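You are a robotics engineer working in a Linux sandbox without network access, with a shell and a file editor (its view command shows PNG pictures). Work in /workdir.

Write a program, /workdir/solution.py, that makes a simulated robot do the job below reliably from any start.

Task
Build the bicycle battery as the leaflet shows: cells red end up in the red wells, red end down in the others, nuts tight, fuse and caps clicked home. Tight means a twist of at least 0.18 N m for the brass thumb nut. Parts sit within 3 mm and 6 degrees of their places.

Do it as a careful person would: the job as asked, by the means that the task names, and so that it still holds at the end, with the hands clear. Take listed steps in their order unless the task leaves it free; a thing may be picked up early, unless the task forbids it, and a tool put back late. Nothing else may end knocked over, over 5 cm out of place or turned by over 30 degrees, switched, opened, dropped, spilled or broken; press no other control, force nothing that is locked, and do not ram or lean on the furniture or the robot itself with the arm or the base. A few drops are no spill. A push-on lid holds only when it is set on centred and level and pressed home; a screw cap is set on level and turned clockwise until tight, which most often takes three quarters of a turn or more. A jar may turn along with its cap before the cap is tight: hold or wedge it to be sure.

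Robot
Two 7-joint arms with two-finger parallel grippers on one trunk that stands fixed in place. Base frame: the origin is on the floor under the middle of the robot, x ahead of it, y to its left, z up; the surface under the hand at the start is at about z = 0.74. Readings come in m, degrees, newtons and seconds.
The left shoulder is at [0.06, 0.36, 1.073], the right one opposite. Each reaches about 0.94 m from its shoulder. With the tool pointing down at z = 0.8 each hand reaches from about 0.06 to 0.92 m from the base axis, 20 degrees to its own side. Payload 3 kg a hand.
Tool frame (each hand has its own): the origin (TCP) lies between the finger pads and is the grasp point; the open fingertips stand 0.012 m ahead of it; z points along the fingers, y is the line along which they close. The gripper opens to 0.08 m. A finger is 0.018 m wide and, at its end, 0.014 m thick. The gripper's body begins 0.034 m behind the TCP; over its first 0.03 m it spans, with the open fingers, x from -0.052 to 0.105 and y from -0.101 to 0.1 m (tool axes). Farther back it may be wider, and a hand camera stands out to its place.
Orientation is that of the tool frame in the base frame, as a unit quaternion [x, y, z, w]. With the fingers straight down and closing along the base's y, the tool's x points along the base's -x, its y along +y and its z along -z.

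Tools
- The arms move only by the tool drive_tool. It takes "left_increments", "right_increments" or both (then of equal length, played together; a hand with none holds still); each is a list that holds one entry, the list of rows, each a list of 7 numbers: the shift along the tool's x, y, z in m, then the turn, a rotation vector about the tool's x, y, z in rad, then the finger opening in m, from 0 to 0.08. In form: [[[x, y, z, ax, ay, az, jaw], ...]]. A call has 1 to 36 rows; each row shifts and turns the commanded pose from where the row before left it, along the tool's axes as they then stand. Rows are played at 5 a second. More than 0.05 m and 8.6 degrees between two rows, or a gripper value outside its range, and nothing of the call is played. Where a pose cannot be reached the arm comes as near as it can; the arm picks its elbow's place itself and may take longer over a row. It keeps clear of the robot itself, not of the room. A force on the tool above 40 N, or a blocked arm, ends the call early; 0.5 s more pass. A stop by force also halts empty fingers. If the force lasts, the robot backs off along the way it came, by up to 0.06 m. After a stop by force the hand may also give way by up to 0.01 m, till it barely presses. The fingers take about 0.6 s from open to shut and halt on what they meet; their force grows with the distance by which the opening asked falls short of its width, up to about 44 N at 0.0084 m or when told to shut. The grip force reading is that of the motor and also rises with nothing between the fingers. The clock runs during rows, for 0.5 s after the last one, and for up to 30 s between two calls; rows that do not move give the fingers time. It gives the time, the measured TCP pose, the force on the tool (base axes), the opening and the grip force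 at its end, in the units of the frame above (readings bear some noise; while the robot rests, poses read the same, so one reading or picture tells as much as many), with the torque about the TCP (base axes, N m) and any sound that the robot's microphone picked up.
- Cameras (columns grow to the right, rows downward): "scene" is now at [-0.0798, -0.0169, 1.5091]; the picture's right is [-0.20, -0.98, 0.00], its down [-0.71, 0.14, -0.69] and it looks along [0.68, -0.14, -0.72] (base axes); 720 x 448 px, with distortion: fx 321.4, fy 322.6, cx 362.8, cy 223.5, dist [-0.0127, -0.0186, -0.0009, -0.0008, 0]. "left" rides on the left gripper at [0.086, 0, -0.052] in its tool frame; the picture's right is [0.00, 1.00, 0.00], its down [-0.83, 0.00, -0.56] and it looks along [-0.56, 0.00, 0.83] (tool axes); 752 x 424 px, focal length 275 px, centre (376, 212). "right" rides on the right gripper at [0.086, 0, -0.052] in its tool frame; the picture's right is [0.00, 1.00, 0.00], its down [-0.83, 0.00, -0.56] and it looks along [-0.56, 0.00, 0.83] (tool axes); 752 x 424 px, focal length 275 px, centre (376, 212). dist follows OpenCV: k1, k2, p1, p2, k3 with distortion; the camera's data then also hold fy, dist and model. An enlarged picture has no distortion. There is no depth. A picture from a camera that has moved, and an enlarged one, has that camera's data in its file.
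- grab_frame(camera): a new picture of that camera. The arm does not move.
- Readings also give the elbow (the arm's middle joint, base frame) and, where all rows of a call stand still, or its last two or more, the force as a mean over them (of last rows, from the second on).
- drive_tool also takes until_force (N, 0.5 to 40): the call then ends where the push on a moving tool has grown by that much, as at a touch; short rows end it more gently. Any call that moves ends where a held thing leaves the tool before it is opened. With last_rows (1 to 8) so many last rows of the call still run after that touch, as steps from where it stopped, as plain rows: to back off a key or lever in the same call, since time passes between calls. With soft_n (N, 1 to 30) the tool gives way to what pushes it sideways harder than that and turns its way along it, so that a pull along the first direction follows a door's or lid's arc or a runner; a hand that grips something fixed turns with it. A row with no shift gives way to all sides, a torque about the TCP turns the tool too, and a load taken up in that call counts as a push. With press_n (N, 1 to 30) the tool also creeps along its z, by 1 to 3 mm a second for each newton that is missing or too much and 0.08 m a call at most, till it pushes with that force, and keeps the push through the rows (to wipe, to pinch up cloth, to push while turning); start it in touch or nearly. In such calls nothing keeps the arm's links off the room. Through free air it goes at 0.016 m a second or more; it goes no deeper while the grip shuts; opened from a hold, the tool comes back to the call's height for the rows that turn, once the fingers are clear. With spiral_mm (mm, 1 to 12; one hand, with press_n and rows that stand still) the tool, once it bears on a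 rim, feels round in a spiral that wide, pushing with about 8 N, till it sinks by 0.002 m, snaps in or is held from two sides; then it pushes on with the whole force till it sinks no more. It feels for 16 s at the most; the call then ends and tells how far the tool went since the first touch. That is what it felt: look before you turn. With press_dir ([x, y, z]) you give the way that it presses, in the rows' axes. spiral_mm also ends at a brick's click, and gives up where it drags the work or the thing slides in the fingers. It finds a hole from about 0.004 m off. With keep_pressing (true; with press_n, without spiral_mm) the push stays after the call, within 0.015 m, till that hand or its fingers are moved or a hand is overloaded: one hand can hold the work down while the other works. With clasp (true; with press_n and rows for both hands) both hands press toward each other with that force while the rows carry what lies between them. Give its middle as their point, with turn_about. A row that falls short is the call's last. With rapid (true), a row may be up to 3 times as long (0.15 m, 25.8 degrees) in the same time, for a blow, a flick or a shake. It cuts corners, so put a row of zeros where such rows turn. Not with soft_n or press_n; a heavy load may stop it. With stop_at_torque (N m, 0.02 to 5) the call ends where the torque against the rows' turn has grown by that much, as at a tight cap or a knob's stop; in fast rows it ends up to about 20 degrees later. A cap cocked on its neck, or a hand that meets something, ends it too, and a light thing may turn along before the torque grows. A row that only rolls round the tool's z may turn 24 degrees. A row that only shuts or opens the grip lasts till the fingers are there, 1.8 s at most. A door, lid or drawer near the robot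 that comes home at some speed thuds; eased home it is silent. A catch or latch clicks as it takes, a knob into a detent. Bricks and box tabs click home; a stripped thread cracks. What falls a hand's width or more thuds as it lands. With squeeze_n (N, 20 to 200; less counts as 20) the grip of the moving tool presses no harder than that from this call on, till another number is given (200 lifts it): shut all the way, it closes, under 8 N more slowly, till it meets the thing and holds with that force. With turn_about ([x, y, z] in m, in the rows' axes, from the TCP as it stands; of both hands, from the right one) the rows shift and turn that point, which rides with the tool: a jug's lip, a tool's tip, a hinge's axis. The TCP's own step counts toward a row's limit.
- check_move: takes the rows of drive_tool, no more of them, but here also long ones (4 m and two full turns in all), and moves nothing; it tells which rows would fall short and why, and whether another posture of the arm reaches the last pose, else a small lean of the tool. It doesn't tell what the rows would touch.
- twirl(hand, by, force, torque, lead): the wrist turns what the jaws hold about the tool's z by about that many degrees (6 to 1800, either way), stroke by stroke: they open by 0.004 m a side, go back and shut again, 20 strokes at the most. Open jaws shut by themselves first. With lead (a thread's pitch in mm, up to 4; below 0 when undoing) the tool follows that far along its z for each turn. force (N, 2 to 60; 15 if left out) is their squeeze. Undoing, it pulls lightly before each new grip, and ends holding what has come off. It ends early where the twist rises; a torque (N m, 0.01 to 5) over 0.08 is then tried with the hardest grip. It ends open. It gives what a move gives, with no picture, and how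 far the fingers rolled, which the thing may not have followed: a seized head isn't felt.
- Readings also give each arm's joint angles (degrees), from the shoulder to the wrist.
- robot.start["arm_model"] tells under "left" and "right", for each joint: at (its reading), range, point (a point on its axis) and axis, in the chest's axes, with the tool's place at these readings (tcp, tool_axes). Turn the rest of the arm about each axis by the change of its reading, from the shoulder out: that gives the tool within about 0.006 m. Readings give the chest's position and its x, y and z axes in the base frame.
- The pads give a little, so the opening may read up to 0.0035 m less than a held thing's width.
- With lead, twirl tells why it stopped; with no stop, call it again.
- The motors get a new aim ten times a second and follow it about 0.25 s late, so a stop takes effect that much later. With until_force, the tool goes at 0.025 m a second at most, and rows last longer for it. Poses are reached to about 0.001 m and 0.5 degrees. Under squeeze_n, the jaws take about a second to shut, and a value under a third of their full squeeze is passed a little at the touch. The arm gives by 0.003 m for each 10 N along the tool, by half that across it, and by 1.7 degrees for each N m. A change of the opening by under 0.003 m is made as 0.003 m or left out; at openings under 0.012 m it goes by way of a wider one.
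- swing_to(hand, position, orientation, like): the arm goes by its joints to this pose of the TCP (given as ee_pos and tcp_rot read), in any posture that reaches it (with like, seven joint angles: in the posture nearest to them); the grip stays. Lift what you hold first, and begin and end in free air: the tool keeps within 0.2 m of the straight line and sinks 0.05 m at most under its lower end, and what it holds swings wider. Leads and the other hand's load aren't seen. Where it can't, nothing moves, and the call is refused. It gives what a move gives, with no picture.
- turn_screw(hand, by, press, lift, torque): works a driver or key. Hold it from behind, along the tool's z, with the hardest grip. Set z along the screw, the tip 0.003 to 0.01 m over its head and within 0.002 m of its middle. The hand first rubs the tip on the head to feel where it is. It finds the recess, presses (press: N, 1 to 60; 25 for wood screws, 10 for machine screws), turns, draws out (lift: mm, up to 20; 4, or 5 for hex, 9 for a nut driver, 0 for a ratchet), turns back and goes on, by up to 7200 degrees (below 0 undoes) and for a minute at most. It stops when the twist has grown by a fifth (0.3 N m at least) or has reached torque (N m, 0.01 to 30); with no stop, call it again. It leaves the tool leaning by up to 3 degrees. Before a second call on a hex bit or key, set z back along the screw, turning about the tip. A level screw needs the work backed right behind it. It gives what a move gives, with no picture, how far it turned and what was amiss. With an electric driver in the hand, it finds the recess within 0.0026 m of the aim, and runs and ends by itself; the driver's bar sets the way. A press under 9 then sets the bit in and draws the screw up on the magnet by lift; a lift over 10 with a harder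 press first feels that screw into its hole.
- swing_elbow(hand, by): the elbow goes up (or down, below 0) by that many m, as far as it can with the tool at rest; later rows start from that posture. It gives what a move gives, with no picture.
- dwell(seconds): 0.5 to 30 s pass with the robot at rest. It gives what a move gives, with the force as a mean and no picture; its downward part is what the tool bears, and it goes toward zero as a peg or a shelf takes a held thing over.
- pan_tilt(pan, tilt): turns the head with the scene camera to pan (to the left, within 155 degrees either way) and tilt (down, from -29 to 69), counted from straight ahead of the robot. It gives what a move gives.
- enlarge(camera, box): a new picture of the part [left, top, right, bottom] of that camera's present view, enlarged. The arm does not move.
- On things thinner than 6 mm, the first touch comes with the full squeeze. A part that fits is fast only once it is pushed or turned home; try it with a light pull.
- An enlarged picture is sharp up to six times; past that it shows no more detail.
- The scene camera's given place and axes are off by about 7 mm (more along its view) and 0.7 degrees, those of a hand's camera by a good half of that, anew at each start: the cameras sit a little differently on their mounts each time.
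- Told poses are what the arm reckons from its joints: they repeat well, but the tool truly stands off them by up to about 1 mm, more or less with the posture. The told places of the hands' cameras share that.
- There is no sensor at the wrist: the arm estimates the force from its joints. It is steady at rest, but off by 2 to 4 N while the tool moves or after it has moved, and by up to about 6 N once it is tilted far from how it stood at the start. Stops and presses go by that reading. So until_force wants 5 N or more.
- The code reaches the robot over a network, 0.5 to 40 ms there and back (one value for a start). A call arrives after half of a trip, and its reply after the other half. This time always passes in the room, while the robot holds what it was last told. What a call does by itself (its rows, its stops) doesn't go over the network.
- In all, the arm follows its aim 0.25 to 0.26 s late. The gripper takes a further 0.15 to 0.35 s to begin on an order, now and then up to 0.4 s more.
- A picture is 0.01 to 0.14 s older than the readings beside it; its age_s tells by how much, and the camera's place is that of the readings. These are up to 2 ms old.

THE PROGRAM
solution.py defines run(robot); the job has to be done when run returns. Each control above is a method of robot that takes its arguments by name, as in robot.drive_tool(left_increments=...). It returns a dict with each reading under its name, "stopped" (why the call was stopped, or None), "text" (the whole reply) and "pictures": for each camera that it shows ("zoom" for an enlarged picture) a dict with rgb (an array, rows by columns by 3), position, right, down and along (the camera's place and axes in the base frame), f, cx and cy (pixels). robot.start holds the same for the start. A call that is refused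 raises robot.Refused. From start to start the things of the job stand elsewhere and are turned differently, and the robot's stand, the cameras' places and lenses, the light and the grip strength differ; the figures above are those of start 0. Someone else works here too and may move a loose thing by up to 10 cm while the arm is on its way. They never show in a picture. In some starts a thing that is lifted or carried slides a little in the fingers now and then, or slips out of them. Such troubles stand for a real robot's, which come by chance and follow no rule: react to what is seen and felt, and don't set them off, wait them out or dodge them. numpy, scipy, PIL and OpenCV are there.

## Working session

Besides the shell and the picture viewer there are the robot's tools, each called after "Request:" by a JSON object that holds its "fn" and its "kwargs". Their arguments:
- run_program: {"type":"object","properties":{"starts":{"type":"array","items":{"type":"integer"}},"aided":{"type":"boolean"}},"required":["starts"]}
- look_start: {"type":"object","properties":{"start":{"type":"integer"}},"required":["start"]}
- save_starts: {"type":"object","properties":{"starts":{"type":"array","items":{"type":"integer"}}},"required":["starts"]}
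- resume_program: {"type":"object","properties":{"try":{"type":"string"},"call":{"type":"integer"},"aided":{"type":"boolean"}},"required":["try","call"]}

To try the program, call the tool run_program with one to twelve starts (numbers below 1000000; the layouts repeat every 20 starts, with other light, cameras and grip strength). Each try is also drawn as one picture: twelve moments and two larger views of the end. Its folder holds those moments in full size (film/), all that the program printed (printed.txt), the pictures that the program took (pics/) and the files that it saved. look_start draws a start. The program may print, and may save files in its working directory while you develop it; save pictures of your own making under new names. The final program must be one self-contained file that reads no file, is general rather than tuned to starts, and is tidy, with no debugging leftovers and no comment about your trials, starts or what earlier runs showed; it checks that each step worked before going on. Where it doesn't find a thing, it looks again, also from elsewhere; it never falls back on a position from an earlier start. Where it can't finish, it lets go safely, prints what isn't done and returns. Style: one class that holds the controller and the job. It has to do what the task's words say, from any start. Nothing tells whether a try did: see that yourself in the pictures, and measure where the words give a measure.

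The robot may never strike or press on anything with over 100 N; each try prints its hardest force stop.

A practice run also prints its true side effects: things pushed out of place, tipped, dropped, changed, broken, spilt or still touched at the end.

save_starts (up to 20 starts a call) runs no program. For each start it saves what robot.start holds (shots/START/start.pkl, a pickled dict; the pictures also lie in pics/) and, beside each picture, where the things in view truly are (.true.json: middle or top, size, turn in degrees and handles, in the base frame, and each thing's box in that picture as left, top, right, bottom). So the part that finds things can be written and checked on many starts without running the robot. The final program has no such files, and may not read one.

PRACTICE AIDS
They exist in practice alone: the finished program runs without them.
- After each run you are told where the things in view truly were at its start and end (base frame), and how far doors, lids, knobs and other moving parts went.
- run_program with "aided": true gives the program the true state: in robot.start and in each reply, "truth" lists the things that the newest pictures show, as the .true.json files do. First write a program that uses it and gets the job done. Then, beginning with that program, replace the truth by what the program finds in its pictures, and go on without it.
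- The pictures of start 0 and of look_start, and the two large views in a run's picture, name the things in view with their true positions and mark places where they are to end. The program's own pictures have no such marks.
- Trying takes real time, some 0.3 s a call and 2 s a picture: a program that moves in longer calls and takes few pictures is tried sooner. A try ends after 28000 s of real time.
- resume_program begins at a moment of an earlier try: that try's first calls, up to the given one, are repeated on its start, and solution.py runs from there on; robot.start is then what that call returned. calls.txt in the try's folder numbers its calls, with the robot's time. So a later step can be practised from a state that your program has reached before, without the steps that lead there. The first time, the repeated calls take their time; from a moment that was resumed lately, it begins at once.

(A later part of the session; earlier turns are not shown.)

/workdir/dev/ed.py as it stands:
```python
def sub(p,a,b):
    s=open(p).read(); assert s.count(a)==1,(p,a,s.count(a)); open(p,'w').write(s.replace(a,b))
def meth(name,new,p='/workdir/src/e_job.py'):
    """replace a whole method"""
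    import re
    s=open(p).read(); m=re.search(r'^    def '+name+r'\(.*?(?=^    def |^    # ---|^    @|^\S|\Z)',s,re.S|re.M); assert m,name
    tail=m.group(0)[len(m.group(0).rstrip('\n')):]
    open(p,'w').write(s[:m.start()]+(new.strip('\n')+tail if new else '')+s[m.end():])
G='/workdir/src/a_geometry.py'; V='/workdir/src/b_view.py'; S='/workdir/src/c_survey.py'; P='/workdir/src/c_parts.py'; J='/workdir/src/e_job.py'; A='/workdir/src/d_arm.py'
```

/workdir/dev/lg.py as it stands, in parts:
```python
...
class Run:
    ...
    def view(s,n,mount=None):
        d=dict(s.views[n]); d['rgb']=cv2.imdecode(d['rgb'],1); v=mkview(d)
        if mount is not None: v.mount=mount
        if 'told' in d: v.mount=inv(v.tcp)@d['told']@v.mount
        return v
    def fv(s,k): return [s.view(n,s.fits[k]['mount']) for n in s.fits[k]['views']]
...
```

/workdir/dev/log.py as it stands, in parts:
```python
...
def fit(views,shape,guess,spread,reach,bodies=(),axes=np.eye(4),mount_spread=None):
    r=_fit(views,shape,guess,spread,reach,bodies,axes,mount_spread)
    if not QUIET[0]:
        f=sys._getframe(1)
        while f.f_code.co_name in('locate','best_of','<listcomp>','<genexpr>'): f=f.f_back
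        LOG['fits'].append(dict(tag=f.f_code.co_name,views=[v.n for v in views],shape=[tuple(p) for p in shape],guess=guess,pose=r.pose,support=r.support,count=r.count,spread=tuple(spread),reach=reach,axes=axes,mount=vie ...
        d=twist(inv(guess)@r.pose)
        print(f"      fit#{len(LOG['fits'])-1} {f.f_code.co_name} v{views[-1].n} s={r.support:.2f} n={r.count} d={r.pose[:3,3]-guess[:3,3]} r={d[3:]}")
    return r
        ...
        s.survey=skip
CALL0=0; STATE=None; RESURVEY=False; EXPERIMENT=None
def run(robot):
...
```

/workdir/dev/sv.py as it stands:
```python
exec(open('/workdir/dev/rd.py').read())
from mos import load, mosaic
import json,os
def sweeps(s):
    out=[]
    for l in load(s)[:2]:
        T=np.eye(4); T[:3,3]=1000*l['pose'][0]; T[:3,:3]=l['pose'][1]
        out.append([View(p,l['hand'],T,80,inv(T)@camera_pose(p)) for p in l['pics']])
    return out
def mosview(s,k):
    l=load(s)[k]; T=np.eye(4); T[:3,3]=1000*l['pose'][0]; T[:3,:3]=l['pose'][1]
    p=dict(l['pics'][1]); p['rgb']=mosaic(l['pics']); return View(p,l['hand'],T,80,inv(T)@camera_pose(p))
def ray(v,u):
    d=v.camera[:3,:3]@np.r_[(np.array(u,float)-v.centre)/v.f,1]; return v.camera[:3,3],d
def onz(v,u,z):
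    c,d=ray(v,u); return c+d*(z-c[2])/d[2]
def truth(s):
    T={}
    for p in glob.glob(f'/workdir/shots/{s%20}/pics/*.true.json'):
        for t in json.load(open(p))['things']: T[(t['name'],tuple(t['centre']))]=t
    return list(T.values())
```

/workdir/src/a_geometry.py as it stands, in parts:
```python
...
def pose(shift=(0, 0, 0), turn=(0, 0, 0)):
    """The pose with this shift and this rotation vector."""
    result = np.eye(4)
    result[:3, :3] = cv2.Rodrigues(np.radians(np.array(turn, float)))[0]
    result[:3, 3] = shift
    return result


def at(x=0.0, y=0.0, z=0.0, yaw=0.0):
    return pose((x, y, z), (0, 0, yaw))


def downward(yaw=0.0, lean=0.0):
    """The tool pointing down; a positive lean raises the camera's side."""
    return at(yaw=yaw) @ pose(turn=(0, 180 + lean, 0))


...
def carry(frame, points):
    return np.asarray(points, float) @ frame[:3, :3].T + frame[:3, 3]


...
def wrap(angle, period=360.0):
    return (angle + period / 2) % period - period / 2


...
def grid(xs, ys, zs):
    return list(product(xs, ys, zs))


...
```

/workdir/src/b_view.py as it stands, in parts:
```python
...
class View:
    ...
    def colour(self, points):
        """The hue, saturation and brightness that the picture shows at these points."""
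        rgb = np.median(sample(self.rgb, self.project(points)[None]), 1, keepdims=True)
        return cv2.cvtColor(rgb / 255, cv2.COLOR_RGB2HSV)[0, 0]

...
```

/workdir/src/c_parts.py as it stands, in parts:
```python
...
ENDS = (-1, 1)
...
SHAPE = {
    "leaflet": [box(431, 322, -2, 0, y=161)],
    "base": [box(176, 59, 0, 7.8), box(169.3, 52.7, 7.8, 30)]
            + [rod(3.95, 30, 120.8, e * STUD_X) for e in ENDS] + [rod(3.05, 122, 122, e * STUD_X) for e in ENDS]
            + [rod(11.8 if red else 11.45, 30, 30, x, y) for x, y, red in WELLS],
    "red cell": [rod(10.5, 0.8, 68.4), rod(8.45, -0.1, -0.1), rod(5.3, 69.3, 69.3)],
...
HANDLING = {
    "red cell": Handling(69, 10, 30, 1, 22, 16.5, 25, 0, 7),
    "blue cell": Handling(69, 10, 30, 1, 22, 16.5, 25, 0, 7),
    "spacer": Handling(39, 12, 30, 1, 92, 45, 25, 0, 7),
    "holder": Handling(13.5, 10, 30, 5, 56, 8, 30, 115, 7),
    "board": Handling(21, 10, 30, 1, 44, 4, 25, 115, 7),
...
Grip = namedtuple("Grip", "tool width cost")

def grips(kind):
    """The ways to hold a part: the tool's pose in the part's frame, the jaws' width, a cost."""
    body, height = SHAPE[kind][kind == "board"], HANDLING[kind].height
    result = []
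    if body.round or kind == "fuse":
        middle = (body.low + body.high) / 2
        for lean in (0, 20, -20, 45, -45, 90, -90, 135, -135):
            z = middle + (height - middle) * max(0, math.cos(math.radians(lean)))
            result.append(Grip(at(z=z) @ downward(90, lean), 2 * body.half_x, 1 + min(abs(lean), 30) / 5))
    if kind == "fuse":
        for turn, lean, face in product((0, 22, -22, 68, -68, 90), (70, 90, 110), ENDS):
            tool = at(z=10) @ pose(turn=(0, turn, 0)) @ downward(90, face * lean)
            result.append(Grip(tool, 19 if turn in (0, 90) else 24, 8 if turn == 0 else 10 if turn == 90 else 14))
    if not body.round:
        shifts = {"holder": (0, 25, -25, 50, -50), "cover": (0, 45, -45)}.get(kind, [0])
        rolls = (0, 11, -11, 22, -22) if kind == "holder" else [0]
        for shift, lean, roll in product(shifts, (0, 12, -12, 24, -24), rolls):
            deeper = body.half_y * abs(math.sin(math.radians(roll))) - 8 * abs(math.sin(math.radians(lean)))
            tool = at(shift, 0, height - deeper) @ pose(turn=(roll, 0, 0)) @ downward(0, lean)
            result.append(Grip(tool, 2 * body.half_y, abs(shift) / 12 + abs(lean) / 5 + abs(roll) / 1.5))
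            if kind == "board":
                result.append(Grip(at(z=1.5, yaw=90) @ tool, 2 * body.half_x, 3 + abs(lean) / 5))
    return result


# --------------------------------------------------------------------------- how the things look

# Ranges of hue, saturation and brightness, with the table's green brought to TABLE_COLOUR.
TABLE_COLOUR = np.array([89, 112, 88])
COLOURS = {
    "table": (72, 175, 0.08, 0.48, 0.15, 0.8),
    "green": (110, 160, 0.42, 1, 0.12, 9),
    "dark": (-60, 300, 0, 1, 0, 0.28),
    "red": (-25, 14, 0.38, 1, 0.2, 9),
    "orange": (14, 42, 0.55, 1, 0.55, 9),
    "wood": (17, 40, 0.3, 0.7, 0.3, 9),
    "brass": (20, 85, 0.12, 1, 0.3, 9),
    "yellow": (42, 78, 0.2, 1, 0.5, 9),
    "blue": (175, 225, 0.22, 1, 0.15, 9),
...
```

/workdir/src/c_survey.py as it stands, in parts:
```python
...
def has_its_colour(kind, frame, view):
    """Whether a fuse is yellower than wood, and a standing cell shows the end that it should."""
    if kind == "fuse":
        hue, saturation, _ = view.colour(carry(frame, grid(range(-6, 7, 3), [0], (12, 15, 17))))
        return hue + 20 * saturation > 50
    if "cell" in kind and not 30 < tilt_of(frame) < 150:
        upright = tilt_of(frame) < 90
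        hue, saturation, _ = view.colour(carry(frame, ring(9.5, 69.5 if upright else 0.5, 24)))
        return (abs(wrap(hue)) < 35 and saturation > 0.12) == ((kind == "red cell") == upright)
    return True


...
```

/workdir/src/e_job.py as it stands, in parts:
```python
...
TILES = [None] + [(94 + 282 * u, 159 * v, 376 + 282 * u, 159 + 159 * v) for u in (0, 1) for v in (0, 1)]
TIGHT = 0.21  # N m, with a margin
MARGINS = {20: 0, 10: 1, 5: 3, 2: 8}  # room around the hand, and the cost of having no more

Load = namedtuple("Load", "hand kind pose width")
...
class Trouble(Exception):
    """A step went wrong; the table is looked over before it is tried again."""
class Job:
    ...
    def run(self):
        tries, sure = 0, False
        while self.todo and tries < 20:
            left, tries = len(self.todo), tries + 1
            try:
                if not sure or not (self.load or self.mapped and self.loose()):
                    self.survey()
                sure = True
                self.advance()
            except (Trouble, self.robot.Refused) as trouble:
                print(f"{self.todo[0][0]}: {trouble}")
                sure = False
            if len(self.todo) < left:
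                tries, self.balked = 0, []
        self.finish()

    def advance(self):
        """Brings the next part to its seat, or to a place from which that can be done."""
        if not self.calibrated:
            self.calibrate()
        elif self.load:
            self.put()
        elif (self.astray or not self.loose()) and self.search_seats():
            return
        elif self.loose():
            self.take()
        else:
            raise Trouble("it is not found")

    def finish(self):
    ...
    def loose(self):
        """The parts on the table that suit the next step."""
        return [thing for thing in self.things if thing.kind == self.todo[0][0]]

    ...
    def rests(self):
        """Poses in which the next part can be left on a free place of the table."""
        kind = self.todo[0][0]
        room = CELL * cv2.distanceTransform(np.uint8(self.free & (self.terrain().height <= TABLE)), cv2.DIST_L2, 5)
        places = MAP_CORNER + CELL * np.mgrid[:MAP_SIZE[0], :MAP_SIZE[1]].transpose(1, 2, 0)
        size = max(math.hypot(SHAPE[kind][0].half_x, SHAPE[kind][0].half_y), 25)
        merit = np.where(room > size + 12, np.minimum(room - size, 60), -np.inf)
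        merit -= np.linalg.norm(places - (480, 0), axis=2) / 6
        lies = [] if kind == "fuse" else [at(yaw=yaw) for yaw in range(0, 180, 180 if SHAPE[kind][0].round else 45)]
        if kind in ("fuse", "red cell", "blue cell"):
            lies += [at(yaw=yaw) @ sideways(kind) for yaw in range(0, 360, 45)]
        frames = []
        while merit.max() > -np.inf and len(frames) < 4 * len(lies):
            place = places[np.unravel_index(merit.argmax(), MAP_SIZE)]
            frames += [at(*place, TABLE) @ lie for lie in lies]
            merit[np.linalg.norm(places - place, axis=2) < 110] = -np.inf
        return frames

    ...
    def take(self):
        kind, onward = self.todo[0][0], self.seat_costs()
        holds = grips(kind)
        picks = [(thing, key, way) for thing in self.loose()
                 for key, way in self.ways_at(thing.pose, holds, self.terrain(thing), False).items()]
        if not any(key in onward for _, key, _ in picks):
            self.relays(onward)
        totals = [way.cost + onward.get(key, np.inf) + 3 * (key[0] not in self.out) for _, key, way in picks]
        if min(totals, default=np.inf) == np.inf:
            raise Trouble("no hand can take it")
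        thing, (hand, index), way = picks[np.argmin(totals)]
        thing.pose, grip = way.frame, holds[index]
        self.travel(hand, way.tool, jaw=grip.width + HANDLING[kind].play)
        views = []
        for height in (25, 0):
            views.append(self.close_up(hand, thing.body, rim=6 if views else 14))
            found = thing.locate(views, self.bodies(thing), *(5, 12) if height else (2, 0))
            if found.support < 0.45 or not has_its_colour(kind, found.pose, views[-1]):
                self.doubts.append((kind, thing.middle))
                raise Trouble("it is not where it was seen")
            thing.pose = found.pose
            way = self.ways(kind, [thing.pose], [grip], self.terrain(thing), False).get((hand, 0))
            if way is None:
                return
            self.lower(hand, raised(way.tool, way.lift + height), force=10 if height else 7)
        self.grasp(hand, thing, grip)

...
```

```bash
cd /workdir && python3 - <<'P'
exec(open('dev/ed.py').read())
s=open(P).read()
a=s.index('def grips(kind):'); b=s.index('# --------------------------------------------------------------------------- how the things look')
s=s[:a]+'''def grips(kind):
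    """The ways to hold a part: the tool's pose in the part's frame, the jaws' width, a cost."""
    body, height = SHAPE[kind][0], HANDLING[kind].height
    middle, result = (body.low + body.high) / 2, []
    if body.round or kind == "fuse":
        for lean in (0, 20, -20, 45, -45, 90, -90, 135, -135):
            z = middle + (height - middle) * max(0, math.cos(math.radians(lean)))
            result.append(Grip(at(z=z) @ downward(90, lean), 2 * body.half_x, 1 + min(abs(lean), 30) / 5))
    if body.round:
        for end in ENDS:
            result.append(Grip(at(z=middle) @ pose(turn=(90 * end, 0, 0)), body.high - body.low + 1.5, 12))
    elif kind == "fuse":
        for turn, lean, face in product((0, 22, -22, 68, -68, 90), (70, 90, 110), ENDS):
            tool = at(z=10) @ pose(turn=(0, turn, 0)) @ downward(90, face * lean)
            result.append(Grip(tool, 19 if turn in (0, 90) else 24, 8 if turn == 0 else 10 if turn == 90 else 14))
        result += grips_across(body, height, [0], [0])
    elif kind == "cover":
        result += grips_across(body, height, (0, 45, -45), [0])
    elif kind == "holder":
        result += grips_across(body, height, (0, 25, -25, 50, -50, 70, -70), (0, 11, -11, 22, -22))
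    else:
        result += grips_across(SHAPE[kind][1], height, [0], [0])
        result += [Grip(at(z=1.5, yaw=90) @ tool, 24, cost + 3) for tool, _, cost in result]
        result += grips_across(body, 13, (0, 35, -35, 68, -68), (0, 11, -11), cost=10)
    return result


def grips_across(block, height, shifts, rolls, cost=0):
    """Grips across a block's width: shifted along it, leaning, and rolled about its length."""
    result = []
    for shift, lean, roll in product(shifts, (0, 12, -12, 24, -24, 40, -40), rolls):
        deeper = block.half_y * abs(math.sin(math.radians(roll))) - 8 * abs(math.sin(math.radians(lean)))
        tool = at(shift, 0, height - deeper) @ pose(turn=(roll, 0, 0)) @ downward(0, lean)
        result.append(Grip(tool, 2 * block.half_y, cost + abs(shift) / 12 + abs(lean) / 5 + abs(roll) / 1.5))
    return result


'''+s[b:]
open(P,'w').write(s)
sub(S,'''    """Whether a fuse is yellower than wood, and a standing cell shows the end that it should."""
''','''    """Tells a plate from what lies under it, a fuse from wood, and a standing cell's ends apart."""
    if kind in ("holder", "board"):
        hue, saturation, _ = view.colour(carry(frame, grid((-78, -66, 66, 78), (-18, -10, 10, 18), [10])))
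        return saturation > 0.25 and abs(wrap(hue - (30 if kind == "holder" else 140))) < 45
''')
sub(J,'''        if kind in ("fuse", "red cell", "blue cell"):
''','''        if kind in ("fuse", "red cell", "blue cell", "spacer", "cap"):
''')
P
cat > /tmp/t.py <<'P'
import sys; sys.argv=['x']; exec(open('/workdir/dev/lg.py').read())
for r in ['021_start61','021_start62','022_start64','022_start65','022_start69']:
    R=Run(r)
    for k,f in enumerate(R.fits):
        for kind in('holder','board'):
            if f['shape']==SHAPE[kind] and f['support']>.45 and k<400:
                v=R.fv(k)[-1]; c=v.colour(carry(f['pose'], grid((-78, -66, 66, 78), (-18, -10, 10, 18), [10])))
                print(r[-2:],kind[0],f['tag'][:4],'%.0f/%.2f'%tuple(c[:2]),'' if has_its_colour(kind,f['pose'],v) else 'NO',end='; ')
    print()
P
python3 /tmp/t.py
```

```text
61 h take 23/0.75 ; 61 h take 22/0.76 ; 61 h gras 18/0.87 ; 61 h meas 19/0.87 ; 61 h heig 22/0.87 ; 61 b take 132/0.59 ; 61 b take 130/0.56 ; 61 b gras 126/0.57 ; 61 b meas 127/0.59 ; 61 b heig 130/0.71 ; 61 b heig 61/0.17 NO; 
62 h take 29/0.82 ; 62 h take 25/0.87 ; 62 h gras 24/0.89 ; 62 h meas 22/0.72 ; 62 h heig 25/0.70 ; 62 b take 133/0.71 ; 62 b take 132/0.67 ; 62 b gras 132/0.72 ; 62 b meas 126/0.51 ; 62 b heig 126/0.49 ; 62 b heig 66/0.24 NO; 
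64 h take 27/0.66 ; 64 h take 23/0.68 ; 64 h gras 17/0.80 ; 64 h meas 20/0.80 ; 64 h best 24/0.79 ; 64 b take 137/0.39 ; 64 b take 129/0.58 ; 64 b gras 126/0.34 ; 64 b meas 136/0.55 ; 64 b best 136/0.63 ; 
65 h take 30/0.77 ; 65 h take 24/0.80 ; 65 h gras 23/0.84 ; 65 h meas 21/0.85 ; 65 h best 24/0.86 ; 65 b take 133/0.64 ; 65 b take 129/0.68 ; 65 b gras 125/0.63 ; 65 b meas 136/0.47 ; 65 b best 134/0.42 ; 
69 h take 22/0.82 ; 69 h take 24/0.80 ; 69 h gras 20/0.88 ; 69 h meas 19/0.91 ; 69 h best 21/0.83 ; 69 b take 129/0.74 ; 69 b take 122/0.60 ; 69 b gras 129/0.58 ; 69 b best 20/0.81 NO; 69 b best 21/0.82 NO; 69 b best 22/0.80 NO; 69 b best 22/0.79 NO; 69 b best 21/0.82 NO; 69 b best 20/0.83 NO; 69 b best 29/0.81 NO; 69 b best 21/0.82 NO; 69 b best 21/0.81 NO; 69 b best 30/0.79 NO; 69 b best 22/0.78 NO; 
```

```bash
cd /workdir && python3 - <<'P'
exec(open('dev/ed.py').read())
sub(J,"while self.todo and tries < 20:","while self.todo and tries < TRIES:")
sub(J,"TIGHT = 0.21  # N m, with a margin\n","TIGHT = 0.21  # N m, with a margin\nTRIES = 20  # for one step\n")
sub(J,'''        else:
            raise Trouble("it is not found")''','''        else:
            self.doubts = []
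            raise Trouble("it is not found")''')
sub(J,'''        if min(totals, default=np.inf) == np.inf:
            raise Trouble("no hand can take it")''','''        if min(totals, default=np.inf) == np.inf:
            self.doubts += [(kind, thing.middle) for thing in self.loose()]
            raise Trouble("no hand can take it")''')
sub(J,"""        \"\"\"Less for a thing at a place where a close look has shown none of its kind.\"\"\"""","""        \"\"\"Less for a thing at a place where one of its kind could not be taken.\"\"\"""")
sub('dev/log.py',"CALL0=0; STATE=None;","TRIES=8; CALL0=0; STATE=None;")
sub('dev/log.py',"""        f=sys._getframe(1)
        while f.f_code.co_name in('locate','best_of','<listcomp>','<genexpr>'): f=f.f_back""","""        f=sys._getframe(1)
        while f.f_code.co_name in('locate','best_of','<listcomp>','<genexpr>') or f.f_code.co_name=='fit_mount': f=f.f_back""")
P
./mk dev/log.py
```

```text
(no output)
```

Request:
{"fn": "run_program", "kwargs": {"starts": [71,73,74,78]}}

```text
start 71: the program ran to its end; ended at 1006 s after 606 calls; force stops 0; side effects: none; picture: runs/023_start71/film.png
truly, at the start (base frame, m): battery base middle [0.734, -0.115, 0.801], turned 96.0 degrees; lithium cell middle [0.646, 0.196, 0.78], turned -81.0 degrees; lithium cell middle [0.624, 0.332, 0.78], turned -81.0 degrees; lithium cell middle [0.688, 0.25, 0.78], turned -81.0 degrees; lithium cell middle [0.631, 0.287, 0.78], turned -81.0 degrees; lithium cell middle [0.695, 0.204, 0.78], turned -81.0 degrees; lithium cell middle [0.673, 0.34, 0.78], turned -81.0 degrees; lithium cell middle [0.639, 0.242, 0.78], turned -81.0 degrees; lithium cell middle [0.703, 0.159, 0.78], turned -81.0 degrees; lithium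 cell middle [0.681, 0.295, 0.78], turned -81.0 degrees; lithium cell middle [0.653, 0.151, 0.78], turned -81.0 degrees; cell holder middle [0.485, -0.338, 0.759], turned -131.0 degrees; contact board middle [0.537, -0.19, 0.758], turned 180.0 degrees; battery cover middle [0.794, -0.365, 0.797], turned 36.0 degrees; spacer tube middle [0.697, 0.094, 0.758], turned 15.0 degrees; spacer tube middle [0.491, 0.272, 0.758], turned 139.0 degrees
truly, at the end (base frame, m): battery base middle [0.734, -0.115, 0.801], turned 96.0 degrees; lithium cell middle [0.719, -0.091, 0.783], turned -133.0 degrees; lithium cell middle [0.749, -0.138, 0.783], turned -118.0 degrees; lithium cell middle [0.752, -0.163, 0.783], turned -43.0 degrees; lithium cell middle [0.744, -0.088, 0.783], turned -99.0 degrees; lithium cell middle [0.725, -0.141, 0.783], turned -74.0 degrees; lithium cell middle [0.716, -0.066, 0.783], turned -165.0 degrees; lithium cell middle [0.746, -0.113, 0.783], turned -108.0 degrees; lithium cell middle [0.727, -0.166, 0.783], turned -105.0 degrees; lithium cell middle [0.741, -0.063, 0.783], turned -14.0 degrees; lithium cell middle [0.721, -0.116, 0.783], turned -103.0 degrees; cell holder middle [0.485, -0.338, 0.759], turned -131.0 degrees; contact board middle [0.537, -0.19, 0.758], turned 180.0 degrees; battery cover middle [0.794, -0.365, 0.797], turned 36.0 degrees; spacer tube middle [0.725, -0.041, 0.788], turned -24.0 degrees; spacer tube middle [0.422, 0.254, 0.747], turned 78.0 degrees
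sing {} base (array([ 732.74, -114.42]), 96.8)
      lea52(957,5) hol92(484,-338) boa75(536,-192) cov64(794,-364) cap98(491,-85) cap96(510,-143) nut92(488,81) nut92(467,-12) fus86(605,-70) spa50(640,572)
spacer: no hand can take it
[798s c499] identify 7s missing {'spacer': 1} base (array([ 732.48, -113.9 ]), 96.7)
      lea50(956,4) hol91(484,-337) boa75(536,-192) cov56(793,-364) cap95(490,-84) nut94(465,-10) cap93(510,-142) nut91(486,83) fus88(605,-70)
[814s c512] identify 15s missing {'spacer': 1} base (array([ 733.55, -114.19]), 96.9)
      lea52(957,6) hol91(484,-337) boa75(536,-192) cov56(793,-364) cap95(490,-84) nut94(465,-10) cap93(510,-142) nut91(486,83) fus88(605,-70)
[838s c525] identify 22s missing {} base (array([ 733.55, -114.19]), 96.9)
      lea52(957,6) hol91(484,-337) boa75(536,-192) cov56(793,-364) nut98(487,81) cap95(490,-84) nut94(465,-10) cap93(510,-142) fus88(605,-70) spa95(422,254)
spacer: no hand can take it
[873s c539] identify 7s missing {'leaflet': 1} base (array([ 732.54, -114.51]), 96.7)
      hol92(483,-338) boa75(536,-192) cov66(793,-364) cap95(490,-85) nut94(466,-11) cap93(511,-143) fus91(606,-71) nut90(487,82) spa51(869,-41)
[887s c552] identify 15s missing {'spacer': 1} base (array([ 732.89, -113.94]), 96.7)
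      lea52(957,6) hol92(483,-338) boa75(536,-192) cov66(793,-364) cap98(491,-84) nut94(466,-11) cap93(511,-143) nut92(487,81) fus91(606,-71)
[911s c565] identify 20s missing {} base (array([ 732.89, -113.94]), 96.7)
      lea52(957,6) hol92(483,-338) boa75(536,-192) cov66(793,-364) cap98(491,-84) nut97(466,-12) nut94(487,81) cap93(511,-143) fus91(606,-71) spa44(454,573)
spacer: no hand can take it
[944s c579] identify 6s missing {'spacer': 1} base (array([ 732.7 , -113.29]), 96.8)
      lea50(955,4) hol91(484,-337) boa75(535,-193) cov64(793,-363) cap96(510,-142) fus95(605,-69) cap95(491,-84) nut92(465,-12) nut90(486,81)
[959s c592] identify 15s missing {'spacer': 1} base (array([ 733.01, -113.85]), 96.8)
      lea52(958,5) hol91(484,-337) boa75(535,-193) cov64(793,-363) cap98(491,-85) cap96(510,-142) fus95(605,-69) nut92(465,-12) nut91(487,81)
[981s c605] identify 21s missing {} base (array([ 733.01, -113.85]), 96.8)
      lea52(958,5) hol91(484,-337) boa75(535,-193) cov64(793,-363) nut98(487,82) cap98(491,-85) nut97(466,-11) cap96(510,-142) fus95(605,-69) spa42(491,572)
spacer: no hand can take it
Not done: 1 x spacer, 1 x holder, 1 x board, 1 x fuse, 1 x cover, 2 x nut, 2 x cap
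[1006s c606] END real 1099s cpu 327s

start 73: the program ran to its end; ended at 814 s after 517 calls; force stops 0; side effects: none; picture: runs/023_start73/film.png
truly, at the start (base frame, m): 
truly, at the end (base frame, m): battery base middle [0.612, -0.007, 0.801], turned 22.0 degrees; lithium cell middle [0.63, 0.014, 0.783], turned -56.0 degrees; lithium cell middle [0.561, -0.014, 0.783], turned -54.0 degrees; lithium cell middle [0.57, -0.037, 0.783], turned -69.0 degrees; lithium cell middle [0.654, 0.023, 0.783], turned -54.0 degrees; lithium cell middle [0.584, -0.004, 0.783], turned -8.0 degrees; lithium cell middle [0.593, -0.027, 0.783], turned -113.0 degrees; lithium cell middle [0.616, -0.019, 0.783], turned -83.0 degrees; lithium cell middle [0.606, 0.005, 0.783], turned -98.0 degrees; lithium cell middle [0.663, 0.0, 0.783], turned 7.0 degrees; lithium cell middle [0.639, -0.009, 0.783], turned -68.0 degrees; cell holder middle [0.612, -0.007, 0.812], turned -158.0 degrees; contact board middle [0.412, 0.184, 0.748], turned -135.0 degrees; battery cover middle [0.657, -0.358, 0.797], turned -75.0 degrees; spacer tube middle [0.543, -0.034, 0.788], turned 161.0 degrees; spacer tube middle [0.681, 0.02, 0.788], turned -140.0 degrees
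stopped in row 6 (right hand): the force on the tool changed by as much as was asked; the 
      fit#238 measure_load v172 s=0.91 n=97 d=[0.01 0.04 0.01] r=[ 0.01 -0.03 -0.01]
      play c458 sticks right ok=True {'until_force': 7} z=856.0 err=[-0.3  0.1 -0.8] rot=[-0.19  0.6   0.04] F=[3.2, 1.0, -1.8] T=[-0.38, 0.06, -0.01] jaw=17.8/38N None
      fit#239 height_over_seat v173 s=0.43 n=319 d=[ 0.18 -0.49  0.32] r=[ 0.48 -0.56  0.12]
      fit#240 height_over_seat v173 s=0.54 n=335 d=[ 0.16 -0.09 -0.43] r=[ 0.3   0.23 -0.03]
fuse: it didn't go in
[751s c467] identify 1s missing {'base': 1} base (array([612.29,  -7.5 ]), 21.7)
      lea76(856,-7) cov74(655,-359) nut99(503,179) cap96(409,94) cap91(461,-123) nut79(439,48)
[754s c473] identify 2s missing {'base': 1} base (array([612.29,  -7.5 ]), 21.7)
      lea76(856,-7) cov74(655,-359) nut99(503,179) cap96(409,94) cap91(461,-123) nut89(439,48)
[758s c479] identify 3s missing {'base': 1} base (array([612.29,  -7.5 ]), 21.7)
      lea76(856,-7) cov74(655,-359) nut99(503,179) cap96(409,94) nut95(440,48) cap91(461,-123)
[763s c485] identify 4s missing {'base': 1} base (array([612.29,  -7.5 ]), 21.7)
      lea76(856,-7) cov74(655,-359) nut99(503,179) cap96(409,94) nut95(440,48) cap91(461,-123)
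fuse: the base is not found
[770s c491] identify 1s missing {'base': 1} base (array([612.29,  -7.5 ]), 21.7)
      lea75(857,-6) cov71(657,-360) nut99(504,179) cap90(409,94) cap83(462,-123) nut77(440,48)
[772s c497] identify 2s missing {'base': 1} base (array([612.29,  -7.5 ]), 21.7)
      lea75(857,-6) cov71(657,-360) nut99(504,179) cap90(409,94) nut89(440,48) cap83(462,-123)
[777s c503] identify 3s missing {'base': 1} base (array([612.29,  -7.5 ]), 21.7)
      lea75(857,-6) cov71(657,-360) nut99(504,179) cap91(411,94) nut89(440,48) cap83(462,-123)
[782s c509] identify 4s missing {'base': 1} base (array([612.29,  -7.5 ]), 21.7)
      lea75(857,-6) cov71(657,-360) nut99(504,179) cap91(411,94) nut89(440,48) cap83(462,-123)
fuse: the base is not found
[782s c509] SET DOWN fuse
      play c512 lower right ok=False {'until_force': 10} z=779.5 err=[ 0.78 -1.22 12.47] rot=[-0.08  0.15  0.31] F=[0.7, 0.4, 0.5] T=[0.54, 0.3, 0.22] jaw=17.8/38N stopped in row 28 (right hand): the force on the tool changed by as much as was asked; the
[808s c516]    swing right [36.7, 46.1, 45.5, 84.5, -65.8, 97.4, -41.0] -> [75.3, 36.5, -8.0, 87.6, -36.7, 79.0, -52.5]
Not done: 1 x fuse, 1 x cover, 2 x nut, 2 x cap
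[814s c517] END real 899s cpu 95s

start 74: the program ran to its end; ended at 1354 s after 892 calls; force stops 0; side effects: none; picture: runs/023_start74/film.png
truly, at the start (base frame, m): battery base middle [0.436, -0.086, 0.801], turned 178.0 degrees; lithium cell middle [0.544, 0.107, 0.78], turned -120.0 degrees; lithium cell middle [0.612, 0.227, 0.78], turned -120.0 degrees; lithium cell middle [0.61, 0.122, 0.78], turned -120.0 degrees; lithium cell middle [0.589, 0.187, 0.78], turned -120.0 degrees; lithium cell middle [0.587, 0.082, 0.78], turned -120.0 degrees; lithium cell middle [0.656, 0.202, 0.78], turned -120.0 degrees; lithium cell middle [0.567, 0.147, 0.78], turned -120.0 degrees; lithium cell middle [0.564, 0.042, 0.78], turned -120.0 degrees; lithium cell middle [0.633, 0.162, 0.78], turned -120.0 degrees; lithium cell middle [0.521, 0.067, 0.78], turned -120.0 degrees; cell holder middle [0.343, -0.358, 0.759], turned -99.0 degrees; contact board middle [0.511, -0.35, 0.765], turned -90.0 degrees; battery cover middle [0.647, -0.419, 0.797], turned -60.0 degrees; spacer tube middle [0.663, -0.038, 0.758], turned -64.0 degrees; spacer tube middle [0.346, 0.033, 0.758], turned -126.0 degrees
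truly, at the end (base frame, m): battery base middle [0.436, -0.087, 0.801], turned 176.0 degrees; battery cover middle [0.437, -0.086, 0.805], turned -4.0 degrees; brass thumb nut middle [0.51, -0.092, 0.861], turned -38.0 degrees; brass thumb nut middle [0.363, -0.081, 0.861], turned 152.0 degrees; socket cap middle [0.416, -0.085, 0.862], turned 164.0 degrees; socket cap middle [0.458, -0.088, 0.862], turned 172.0 degrees
 0.07 0.  ]
      fit#440 measure_load v357 s=0.58 n=84 d=[-0.2   0.04  0.48] r=[6.67 0.08 0.  ]
      fit#441 measure_load v357 s=0.65 n=86 d=[ 0.25 -0.4  -0.38] r=[-3.47  0.04 -0.  ]
      fit#442 measure_load v357 s=0.66 n=86 d=[-0.91  1.06 -2.5 ] r=[-1.3  -0.01  0.  ]
      fit#443 measure_load v357 s=0.49 n=86 d=[ 0.72 -0.95 -0.49] r=[-7.39  0.06 -0.01]
      play c825 rise left ok=False {} z=889.5 err=[  0.3    1.2  -10.53] rot=[-0.06  0.68  0.07] F=[-0.3, -1.3, 0.6] T=[0.08, -0.04, -0.1] jaw=30.6/0N None
cap: the hand can't rise
[1282s c839] identify 3s missing {'cap': 1} base (array([436.27, -86.16]), 175.8)
      lea79(796,-86)
[1293s c848]    swing left [1.2, -46.4, -25.9, 135.4, -18.3, 88.3, 13.2] -> [-36.7, -40.3, 0.1, 136.2, 0.1, 84.5, -7.2]
[1296s c854] identify 6s missing {'cap': 1} base (array([436.37, -86.25]), 175.8)
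      lea79(796,-86)
[1307s c862]    swing left [-3.0, -2.2, 35.5, 99.9, 8.5, 115.0, 13.0] -> [18.3, -1.8, 14.6, 99.9, 8.0, 115.0, 13.6]
[1313s c869] identify 8s missing {'cap': 1} base (array([437.03, -86.75]), 175.8)
      lea79(796,-86)
[1328s c882] identify 11s missing {'cap': 1} base (array([436.29, -86.14]), 175.8)
      lea79(796,-86)
      fit#444 locate_battery v398 s=0.71 n=293 d=[ 0.41 -0.02 -0.28] r=[-0.01 -0.01 -0.15]
      fit#445 locate_battery v398 s=0.80 n=175 d=[ 0.01  0.02 -0.12] r=[-0.01 -0.01 -0.04]
      fit#446 height_over_seat v399 s=0.95 n=128 d=[-0.45 -0.23  1.9 ] r=[-0.13  0.02 -0.  ]
      fit#447 height_over_seat v399 s=0.32 n=130 d=[-0.5  -0.19 -0.26] r=[-0.03  0.08  0.  ]
      fit#448 height_over_seat v400 s=0.95 n=127 d=[-0.47 -0.37  1.86] r=[-0.1  -0.03 -0.  ]
      fit#449 height_over_seat v400 s=0.95 n=127 d=[-0.49 -0.35 -1.61] r=[-0.1  -0.03 -0.  ]
      fit#450 locate_battery v401 s=0.78 n=305 d=[-0.27 -0.11 -0.03] r=[ 0.   -0.01  0.16]
      fit#451 locate_battery v401 s=0.87 n=176 d=[ 0.02  0.1  -0.02] r=[-0.02 -0.   -0.04]
      >> ['heard: snap']
      play c889 press left ok=False {'until_force': 24} z=881.6 err=[ 0.22 -0.43 14.6 ] rot=[0.09 0.46 0.35] F=[0.2, 0.8, 1.2] T=[0.04, 0.06, -0.05] jaw=0.0/0N stopped in row 16 (left hand): the force on the tool changed by as much as was asked; the 
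      fit#452 height_over_seat v402 s=0.93 n=127 d=[-0.08  0.31  0.82] r=[-0.09 -0.07 -0.  ]
      fit#453 height_over_seat v402 s=0.93 n=127 d=[-0.1   0.33 -2.64] r=[-0.09 -0.07 -0.  ]
[1350s c891] DONE cap 20 base [436.43 -86.27] 175.9
The battery is built.
[1354s c892] END real 1724s cpu 218s

start 78: the program ran to its end; ended at 1144 s after 714 calls; force stops 0; side effects: none; picture: runs/023_start78/film.png
truly, at the start (base frame, m): battery base middle [0.698, -0.156, 0.801], turned -160.0 degrees; lithium cell middle [0.714, 0.066, 0.78], turned -82.0 degrees; lithium cell middle [0.695, 0.203, 0.78], turned -82.0 degrees; lithium cell middle [0.757, 0.119, 0.78], turned -82.0 degrees; lithium cell middle [0.701, 0.157, 0.78], turned -82.0 degrees; lithium cell middle [0.764, 0.073, 0.78], turned -82.0 degrees; lithium cell middle [0.744, 0.21, 0.78], turned -82.0 degrees; lithium cell middle [0.708, 0.112, 0.78], turned -82.0 degrees; lithium cell middle [0.77, 0.028, 0.78], turned -82.0 degrees; lithium cell middle [0.751, 0.164, 0.78], turned -82.0 degrees; lithium cell middle [0.721, 0.021, 0.78], turned -82.0 degrees; cell holder middle [0.475, -0.361, 0.759], turned 81.0 degrees; contact board middle [0.59, -0.366, 0.765], turned -82.0 degrees; battery cover middle [0.751, -0.353, 0.797], turned 107.0 degrees; spacer tube middle [0.54, 0.253, 0.758], turned -162.0 degrees; spacer tube middle [0.581, 0.033, 0.758], turned -29.0 degrees
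truly, at the end (base frame, m): battery base middle [0.693, -0.159, 0.801], turned -160.0 degrees; battery cover middle [0.693, -0.159, 0.805], turned -160.0 degrees; brass thumb nut middle [0.623, -0.185, 0.861], turned -57.0 degrees; brass thumb nut middle [0.762, -0.133, 0.861], turned 33.0 degrees; socket cap middle [0.673, -0.167, 0.862], turned -170.0 degrees; socket cap middle [0.713, -0.152, 0.862], turned 173.0 degrees
cap [-21.   0.] cost 3.0 lift 0.0 slant 0 held [-0.5   0.27  0.26]
      fit#331 measure_load v200 s=0.98 n=97 d=[ 0.   -0.   -0.02] r=[-0.01 -0.    0.  ]
      fit#332 locate_battery v201 s=0.89 n=131 d=[ 0.18 -0.09  0.04] r=[ 0.    0.   -0.15]
      fit#333 locate_battery v201 s=0.93 n=85 d=[ 0.14  0.04 -0.07] r=[ 0.   -0.    0.05]
      play c640 lower right ok=True {'until_force': 10} z=880.7 err=[ 0.67 -0.53  0.42] rot=[ 0.18  0.13 -0.05] F=[0.3, 0.2, 1.4] T=[0.25, 0.01, 0.04] jaw=18.2/28N None
      fit#334 locate_battery v202 s=0.85 n=128 d=[-0.    0.26  0.09] r=[0.01 0.02 0.17]
      fit#335 locate_battery v202 s=0.96 n=52 d=[ 0.21  0.01 -0.12] r=[ 0.    0.   -0.02]
      >> ['heard: snap']
      play c646 push_in right ok=True {'until_force': 24} z=869.4 err=[-0.29 -0.19  9.12] rot=[-0.05 -0.49  0.19] F=[-7.3, -2.8, 20.8] T=[0.26, 0.1, 0.07] jaw=18.2/28N None
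      play c648 rise right ok=False {} z=887.9 err=[  0.8   -0.2  -10.38] rot=[ 0.19  0.27 -0.02] F=[1.2, -1.1, 0.9] T=[0.22, 0.18, -0.06] jaw=30.4/0N None
cap: the hand can't rise
[1070s c659]    swing right [8.9, -49.8, -30.4, 135.6, -22.8, 89.9, 18.3] -> [-36.8, -40.9, 0.2, 137.0, 0.1, 83.6, -6.7]
[1073s c665] identify 3s missing {'cap': 1} base (array([ 692.66, -159.44]), -159.5)
      lea69(942,-201)
[1085s c678] identify 6s missing {'cap': 1} base (array([ 692.11, -159.69]), -159.6)
      lea70(941,-203)
[1096s c686]    swing left [-7.2, -2.2, 39.5, 99.6, 8.8, 115.3, 13.3] -> [12.2, -1.8, 20.5, 99.6, 8.3, 115.3, 13.8]
[1102s c693] identify 10s missing {'cap': 1} base (array([ 692.11, -159.69]), -159.6)
      lea70(941,-203)
[1115s c695]    swing right [-9.0, -2.1, 41.4, 99.6, 8.8, 115.2, 13.5] -> [10.4, -1.7, 22.5, 99.6, 8.4, 115.2, 14.1]
[1122s c708] identify 12s missing {'cap': 1} base (array([ 692.11, -159.69]), -159.6)
      lea70(941,-203)
      fit#336 locate_battery v243 s=0.60 n=186 d=[1.02 1.18 0.68] r=[-0.    0.01 -0.17]
      fit#337 locate_battery v243 s=0.62 n=89 d=[-0.06 -0.02  0.05] r=[-0. -0.  0.]
      fit#338 height_over_seat v244 s=0.98 n=136 d=[-0.86 -0.15  0.83] r=[ 0.08  0.01 -0.  ]
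      fit#339 height_over_seat v244 s=0.26 n=143 d=[-0.3   0.12  1.69] r=[-0.01 -0.02  0.  ]
      fit#340 height_over_seat v245 s=0.96 n=136 d=[-0.91 -0.09  0.83] r=[0.06 0.   0.  ]
      fit#341 height_over_seat v245 s=0.96 n=136 d=[-0.93 -0.1  -2.65] r=[ 0.06 -0.    0.  ]
[1140s c713] DONE cap 20 base [ 693.13 -158.51] -159.7
The battery is built.
[1144s c714] END real 1553s cpu 97s
```

```bash
cd /workdir; dev/br 023_start71 | cut -c1-330 | head -24; dev/br 023_start73 | cut -c1-420 | head -26
```

```text
== /workdir/runs/023_start71/printed.txt
[11s c16] identify 10s missing {'leaflet': 1} base (array([ 727.47, -117.25]), 96.7)
[28s c29] identify 20s missing {} base (array([ 727.47, -117.25]), 96.7)
     C0:40(3.3) C1:88(2.9) C2:63(4.8) C3:94(1.2) C4:51(4.1) C5:93(0.6) C6:52(3.3) C7:92(4.3) C8:43(2.2) C9:94(4.1) C10:92(0.1) C11:92(0.0) C12:88(0.0) C13:94(0.0) C14:93(0.0) C15:90(0.0) C16:95(0.0) C17:89(3.7) C18:94(3.0) C19:93(2.8) C20:95(2.9) C21:90(3.5) C22:91(0.1) C23:91(0.0) C24:89(0.0) C25:91(0.0) C26:92(0.0) C27:95(0.0)
[79s c50] identify 19s missing {} base (array([ 732.72, -113.37]), 96.6)
[79s c50] calibrated {'left': array([ 87.36,  -2.62, -53.37,  -0.29,   0.24,   0.21]), 'right': array([ 87.08,   0.27, -53.12,  -0.65,   0.23,   0.13])}
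[136s c72] DONE red cell 1  SWING T29:87(2.1) T30:78(0.4) <l sl0> G31:66(0.7) <in 1.3> M32:88(0.1) L33:94(1.6) L34:93(0.1) L35:83(0.3) L36:83(0.1) H37:96(z0.6) H38:55(z0.6)
[166s c92] DONE red cell 2  T39:83(2.1) T40:77(0.8) <l sl20> G41:62(1.4) <in 0.0> SWING M42:75(0.2) M43:91(2.1) L44:90(0.4) L45:94(0.1) L46:88(0.3) L47:93(0.1) STOP[push_in z=815.7] H48:100(z0.9) H49:60(z-1.2)
     T50:82(2.5) T51:79(0.2) <l sl20> G52:63(0.4) STOP[rise z=859.8]
red cell: it slipped out of the fingers
[189s c114] identify 8s missing {} base (array([ 733.22, -113.21]), 96.6)
[237s c143] DONE red cell 3  SWING L53:91(1.4) L54:94(0.1) H55:18(z0.1) H56:18(z-0.2) L57:91(0.3) L58:96(0.1) H59:13(z-1.1) H60:13(z-0.5) L61:86(0.1) L62:90(0.1) H63:18(z-2.5) H64:13(z-1.0) T65:80(1.4) T66:11(2.9) T67:80(4.0) T68:80(4.0) T69:47(5.1) T70:45(6.6) T71:54(6.0) T72:16(3.1) T73:23(5.9) T74:46(7.5) T75:43(5.2) T76:16(2
     T94:88(2.5) T95:86(0.3) <l sl0> G96:70(0.4)
[255s c152] SET DOWN red cell
[306s c179] DONE red cell 4  T97:97(0.9) T98:85(0.4) <r sl0> G99:86(0.1) <in 13.6> M100:83(0.1) L101:92(0.2) L102:94(0.1) L103:90(0.1) L104:93(0.1) H105:95(z0.4) H106:66(z-3.8)
     SWING T107:87(2.3) T108:84(0.1) <l sl0> G109:70(0.2)
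[328s c190] SET DOWN red cell
[385s c221] DONE red cell 5  STOP[set_down z=810.0] SWING T110:96(0.7) T111:90(0.2) <r sl0> G112:84(0.3) <in 13.9> SWING M113:79(0.2) M114:75(1.4) M115:49(4.4) M116:74(3.5) M117:28(4.8) M118:62(8.2) M119:68(2.5) M120:41(3.5) M121:72(2.6) M122:32(3.1) M123:47(7.1) L124:92(0.5) L125:97(0.1) L126:83(0.3) L127:86(0.2) H128:92(z-0.2)
[416s c242] DONE blue cell 6  T130:86(1.7) T131:80(0.2) <r sl0> G132:60(0.3) <in 14.7> M133:85(0.2) L134:87(0.4) L135:93(0.1) L136:77(0.4) L137:83(0.1) H138:100(z-0.1) H139:51(z-1.2)
[452s c264] DONE blue cell 7  T140:86(1.4) T141:90(0.2) <l sl0> G142:90(1.0) <in 13.9> M143:88(0.1) L144:90(0.6) L145:90(0.4) L146:79(0.3) L147:89(0.3) H148:100(z0.2) H149:64(z-1.6)
[480s c282] DONE blue cell 8  T150:84(1.4) T151:78(0.1) <l sl20> G152:62(0.1) <in 16.1> M153:76(0.1) M154:89(1.0) L155:85(0.7) L156:92(0.1) L157:77(0.4) L158:82(0.1) H159:97(z0.2) H160:49(z-2.2)
[515s c305] DONE blue cell 9  T161:86(1.6) T162:83(0.0) <l sl20> G163:70(2.4) <in 17.2> SWING M164:59(0.1) M165:83(1.6) L166:86(0.5) L167:89(0.2) L168:85(0.3) L169:89(0.1) H170:96(z0.3) H171:49(z-0.8)
[547s c326] DONE blue cell 10  T172:85(1.2) T173:78(0.3) <l sl20> G174:71(0.1) <in 16.4> M175:58(0.1) M176:79(1.9) M177:64(2.3) M178:83(5.7) L179:85(0.2) L180:93(0.1) L181:83(0.5) L182:92(0.1) H183:98(z-0.1) H184:31(z-0.4)
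     T185:99(1.1) T186:98(0.1) <l sl0> G187:100(0.6) <in 22.0> ['heard: thud'] STOP[travel z=923.5]
== /workdir/runs/023_start73/printed.txt
[11s c16] identify 10s missing {} base (array([620.41, -15.53]), 21.7)
     SWING C0:56(4.9) C1:47(1.3) C2:92(3.7) C3:41(2.8) C4:27(5.9) C5:43(1.3) C6:33(4.1) C7:88(1.8) C8:40(1.5) C9:39(2.1) C10:43(1.4) C11:49(3.0) C12:91(1.6) C13:26(3.1) C14:30(1.6) C15:37(0.8) C16:40(1.9) C17:28(1.4) C18:28(6.7) C19:25(5.1) C20:25(0.4) C21:26(1.1) C22:36(0.9) C23:42(2.5) C24:88(1.7) C25:25(8.0) C26:20(5.6) C27:32(2.2) C28:34(6.9) C29:24(1.2) C30:21(3.2) C31:23(1.9) C32:21(1.6) C33:29(5.5) C34:33(1.6)
[60s c39] identify 10s missing {} base (array([611.64,  -8.21]), 21.6)
[60s c39] calibrated {'left': array([ 93.21,   2.88, -56.95,  -0.05,   0.18,   0.15]), 'right': array([ 87.73,   0.96, -52.74,   0.48,   0.64,   0.09])}
[102s c60] DONE red cell 1  T66:84(2.1) T67:81(0.1) <l sl0> G68:68(0.2) <in 3.2> M69:93(0.0) L70:91(1.1) L71:91(0.0) L72:85(0.5) L73:87(0.1) H74:89(z0.7) H75:51(z2.1)
[134s c81] DONE red cell 2  T76:84(2.2) T77:83(0.5) <l sl0> G78:67(0.5) <in 1.7> M79:86(0.1) L80:89(0.2) L81:89(0.0) L82:82(0.4) L83:82(0.0) H84:82(z1.1) H85:53(z-1.4)
[164s c102] DONE red cell 3  T86:82(1.8) T87:82(0.1) <l sl1> G88:67(0.3) <in 14.8> M89:95(0.1) L90:83(0.1) L91:86(0.0) L92:81(0.3) L93:85(0.1) H94:91(z1.1) H95:50(z0.9)
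[191s c120] DONE red cell 4  T96:82(2.7) T97:72(0.4) <l sl0> G98:70(0.5) <in 13.8> M99:94(0.1) L100:83(0.6) L101:84(0.0) L102:79(0.3) L103:85(0.1) H104:93(z1.0) H105:53(z-0.1)
[219s c138] DONE red cell 5  T106:84(1.5) T107:83(0.1) <l sl0> G108:69(0.1) <in 13.3> M109:81(0.1) L110:91(0.2) L111:95(0.0) L112:79(0.6) L113:85(0.1) H114:88(z-0.6) H115:48(z-1.2)
[251s c159] DONE blue cell 6  T116:85(0.6) T117:85(0.1) <l sl0> G118:79(0.2) <in 14.4> M119:83(0.2) L120:81(0.4) L121:82(0.0) L122:77(0.3) L123:79(0.1) H124:99(z0.1) H125:38(z-1.1)
[281s c180] DONE blue cell 7  T126:87(1.2) T127:80(0.7) <l sl0> G128:68(0.4) <in 14.0> M129:83(0.1) L130:81(0.4) L131:83(0.1) L132:78(0.3) L133:82(0.2) H134:99(z0.5) H135:57(z-1.0)
[311s c201] DONE blue cell 8  T136:87(1.4) T137:84(0.1) <l sl0> G138:72(0.3) <in 14.0> M139:96(0.1) L140:82(0.2) L141:85(0.1) L142:78(0.4) L143:80(0.1) H144:94(z0.4) H145:40(z-2.4)
[342s c222] DONE blue cell 9  T146:88(1.2) T147:86(0.2) <l sl0> G148:75(0.3) <in 14.6> M149:81(0.1) L150:79(0.5) L151:80(0.1) L152:75(0.5) L153:81(0.1) H154:99(z0.5) H155:47(z-0.6)
[373s c243] DONE blue cell 10  T156:88(0.6) T157:86(0.2) <l sl0> G158:77(0.2) <in 14.4> M159:85(0.1) L160:81(0.5) L161:88(0.1) L162:72(0.2) L163:80(0.1) H164:99(z0.5) H165:60(z-1.4)
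[404s c264] DONE spacer 11  T166:99(1.1) T167:97(1.1) <l sl0> G168:98(0.5) <in 21.9> M169:97(0.1) L170:82(0.4) L171:90(0.1) L172:79(0.5) L173:84(0.1) H174:92(z0.8) H175:36(z1.9)
[433s c282] DONE spacer 12  T176:99(1.5) T177:77(0.5) <l sl0> G178:99(0.5) <in 22.7> M179:98(0.0) L180:77(0.6) L181:79(0.2) L182:77(0.2) L183:82(0.2) H184:91(z1.1) H185:12(z-1.5)
[465s c301] DONE holder 13  T186:84(1.1) T187:88(0.8) <l sl6> G188:94(0.3) <in 0.0> M189:92(0.1) L190:80(0.9) L191:86(0.1) H192:88(z0.6) H193:25(z1.7)
[503s c323] DONE board 14  T194:94(1.1) T195:95(0.2) <r sl20> G196:93(0.2) <in 0.0> M197:97(0.0) L198:75(1.1) L199:75(0.1) STOP[push_in z=841.0] H200:99(z0.1) H201:19(z-0.9)
     SWING
[520s c339] identify 5s missing {} base (array([611.38,  -8.22]), 21.7)
     T202:85(1.1) T203:60(0.5) <r sl20>
fuse: the jaws didn't take it
[555s c361] identify 4s missing {} base (array([611.99,  -6.47]), 21.7)
     T204:85(0.7) T205:89(0.2) STOP[lower z=755.0] <l sl20>
fuse: the jaws didn't take it
```

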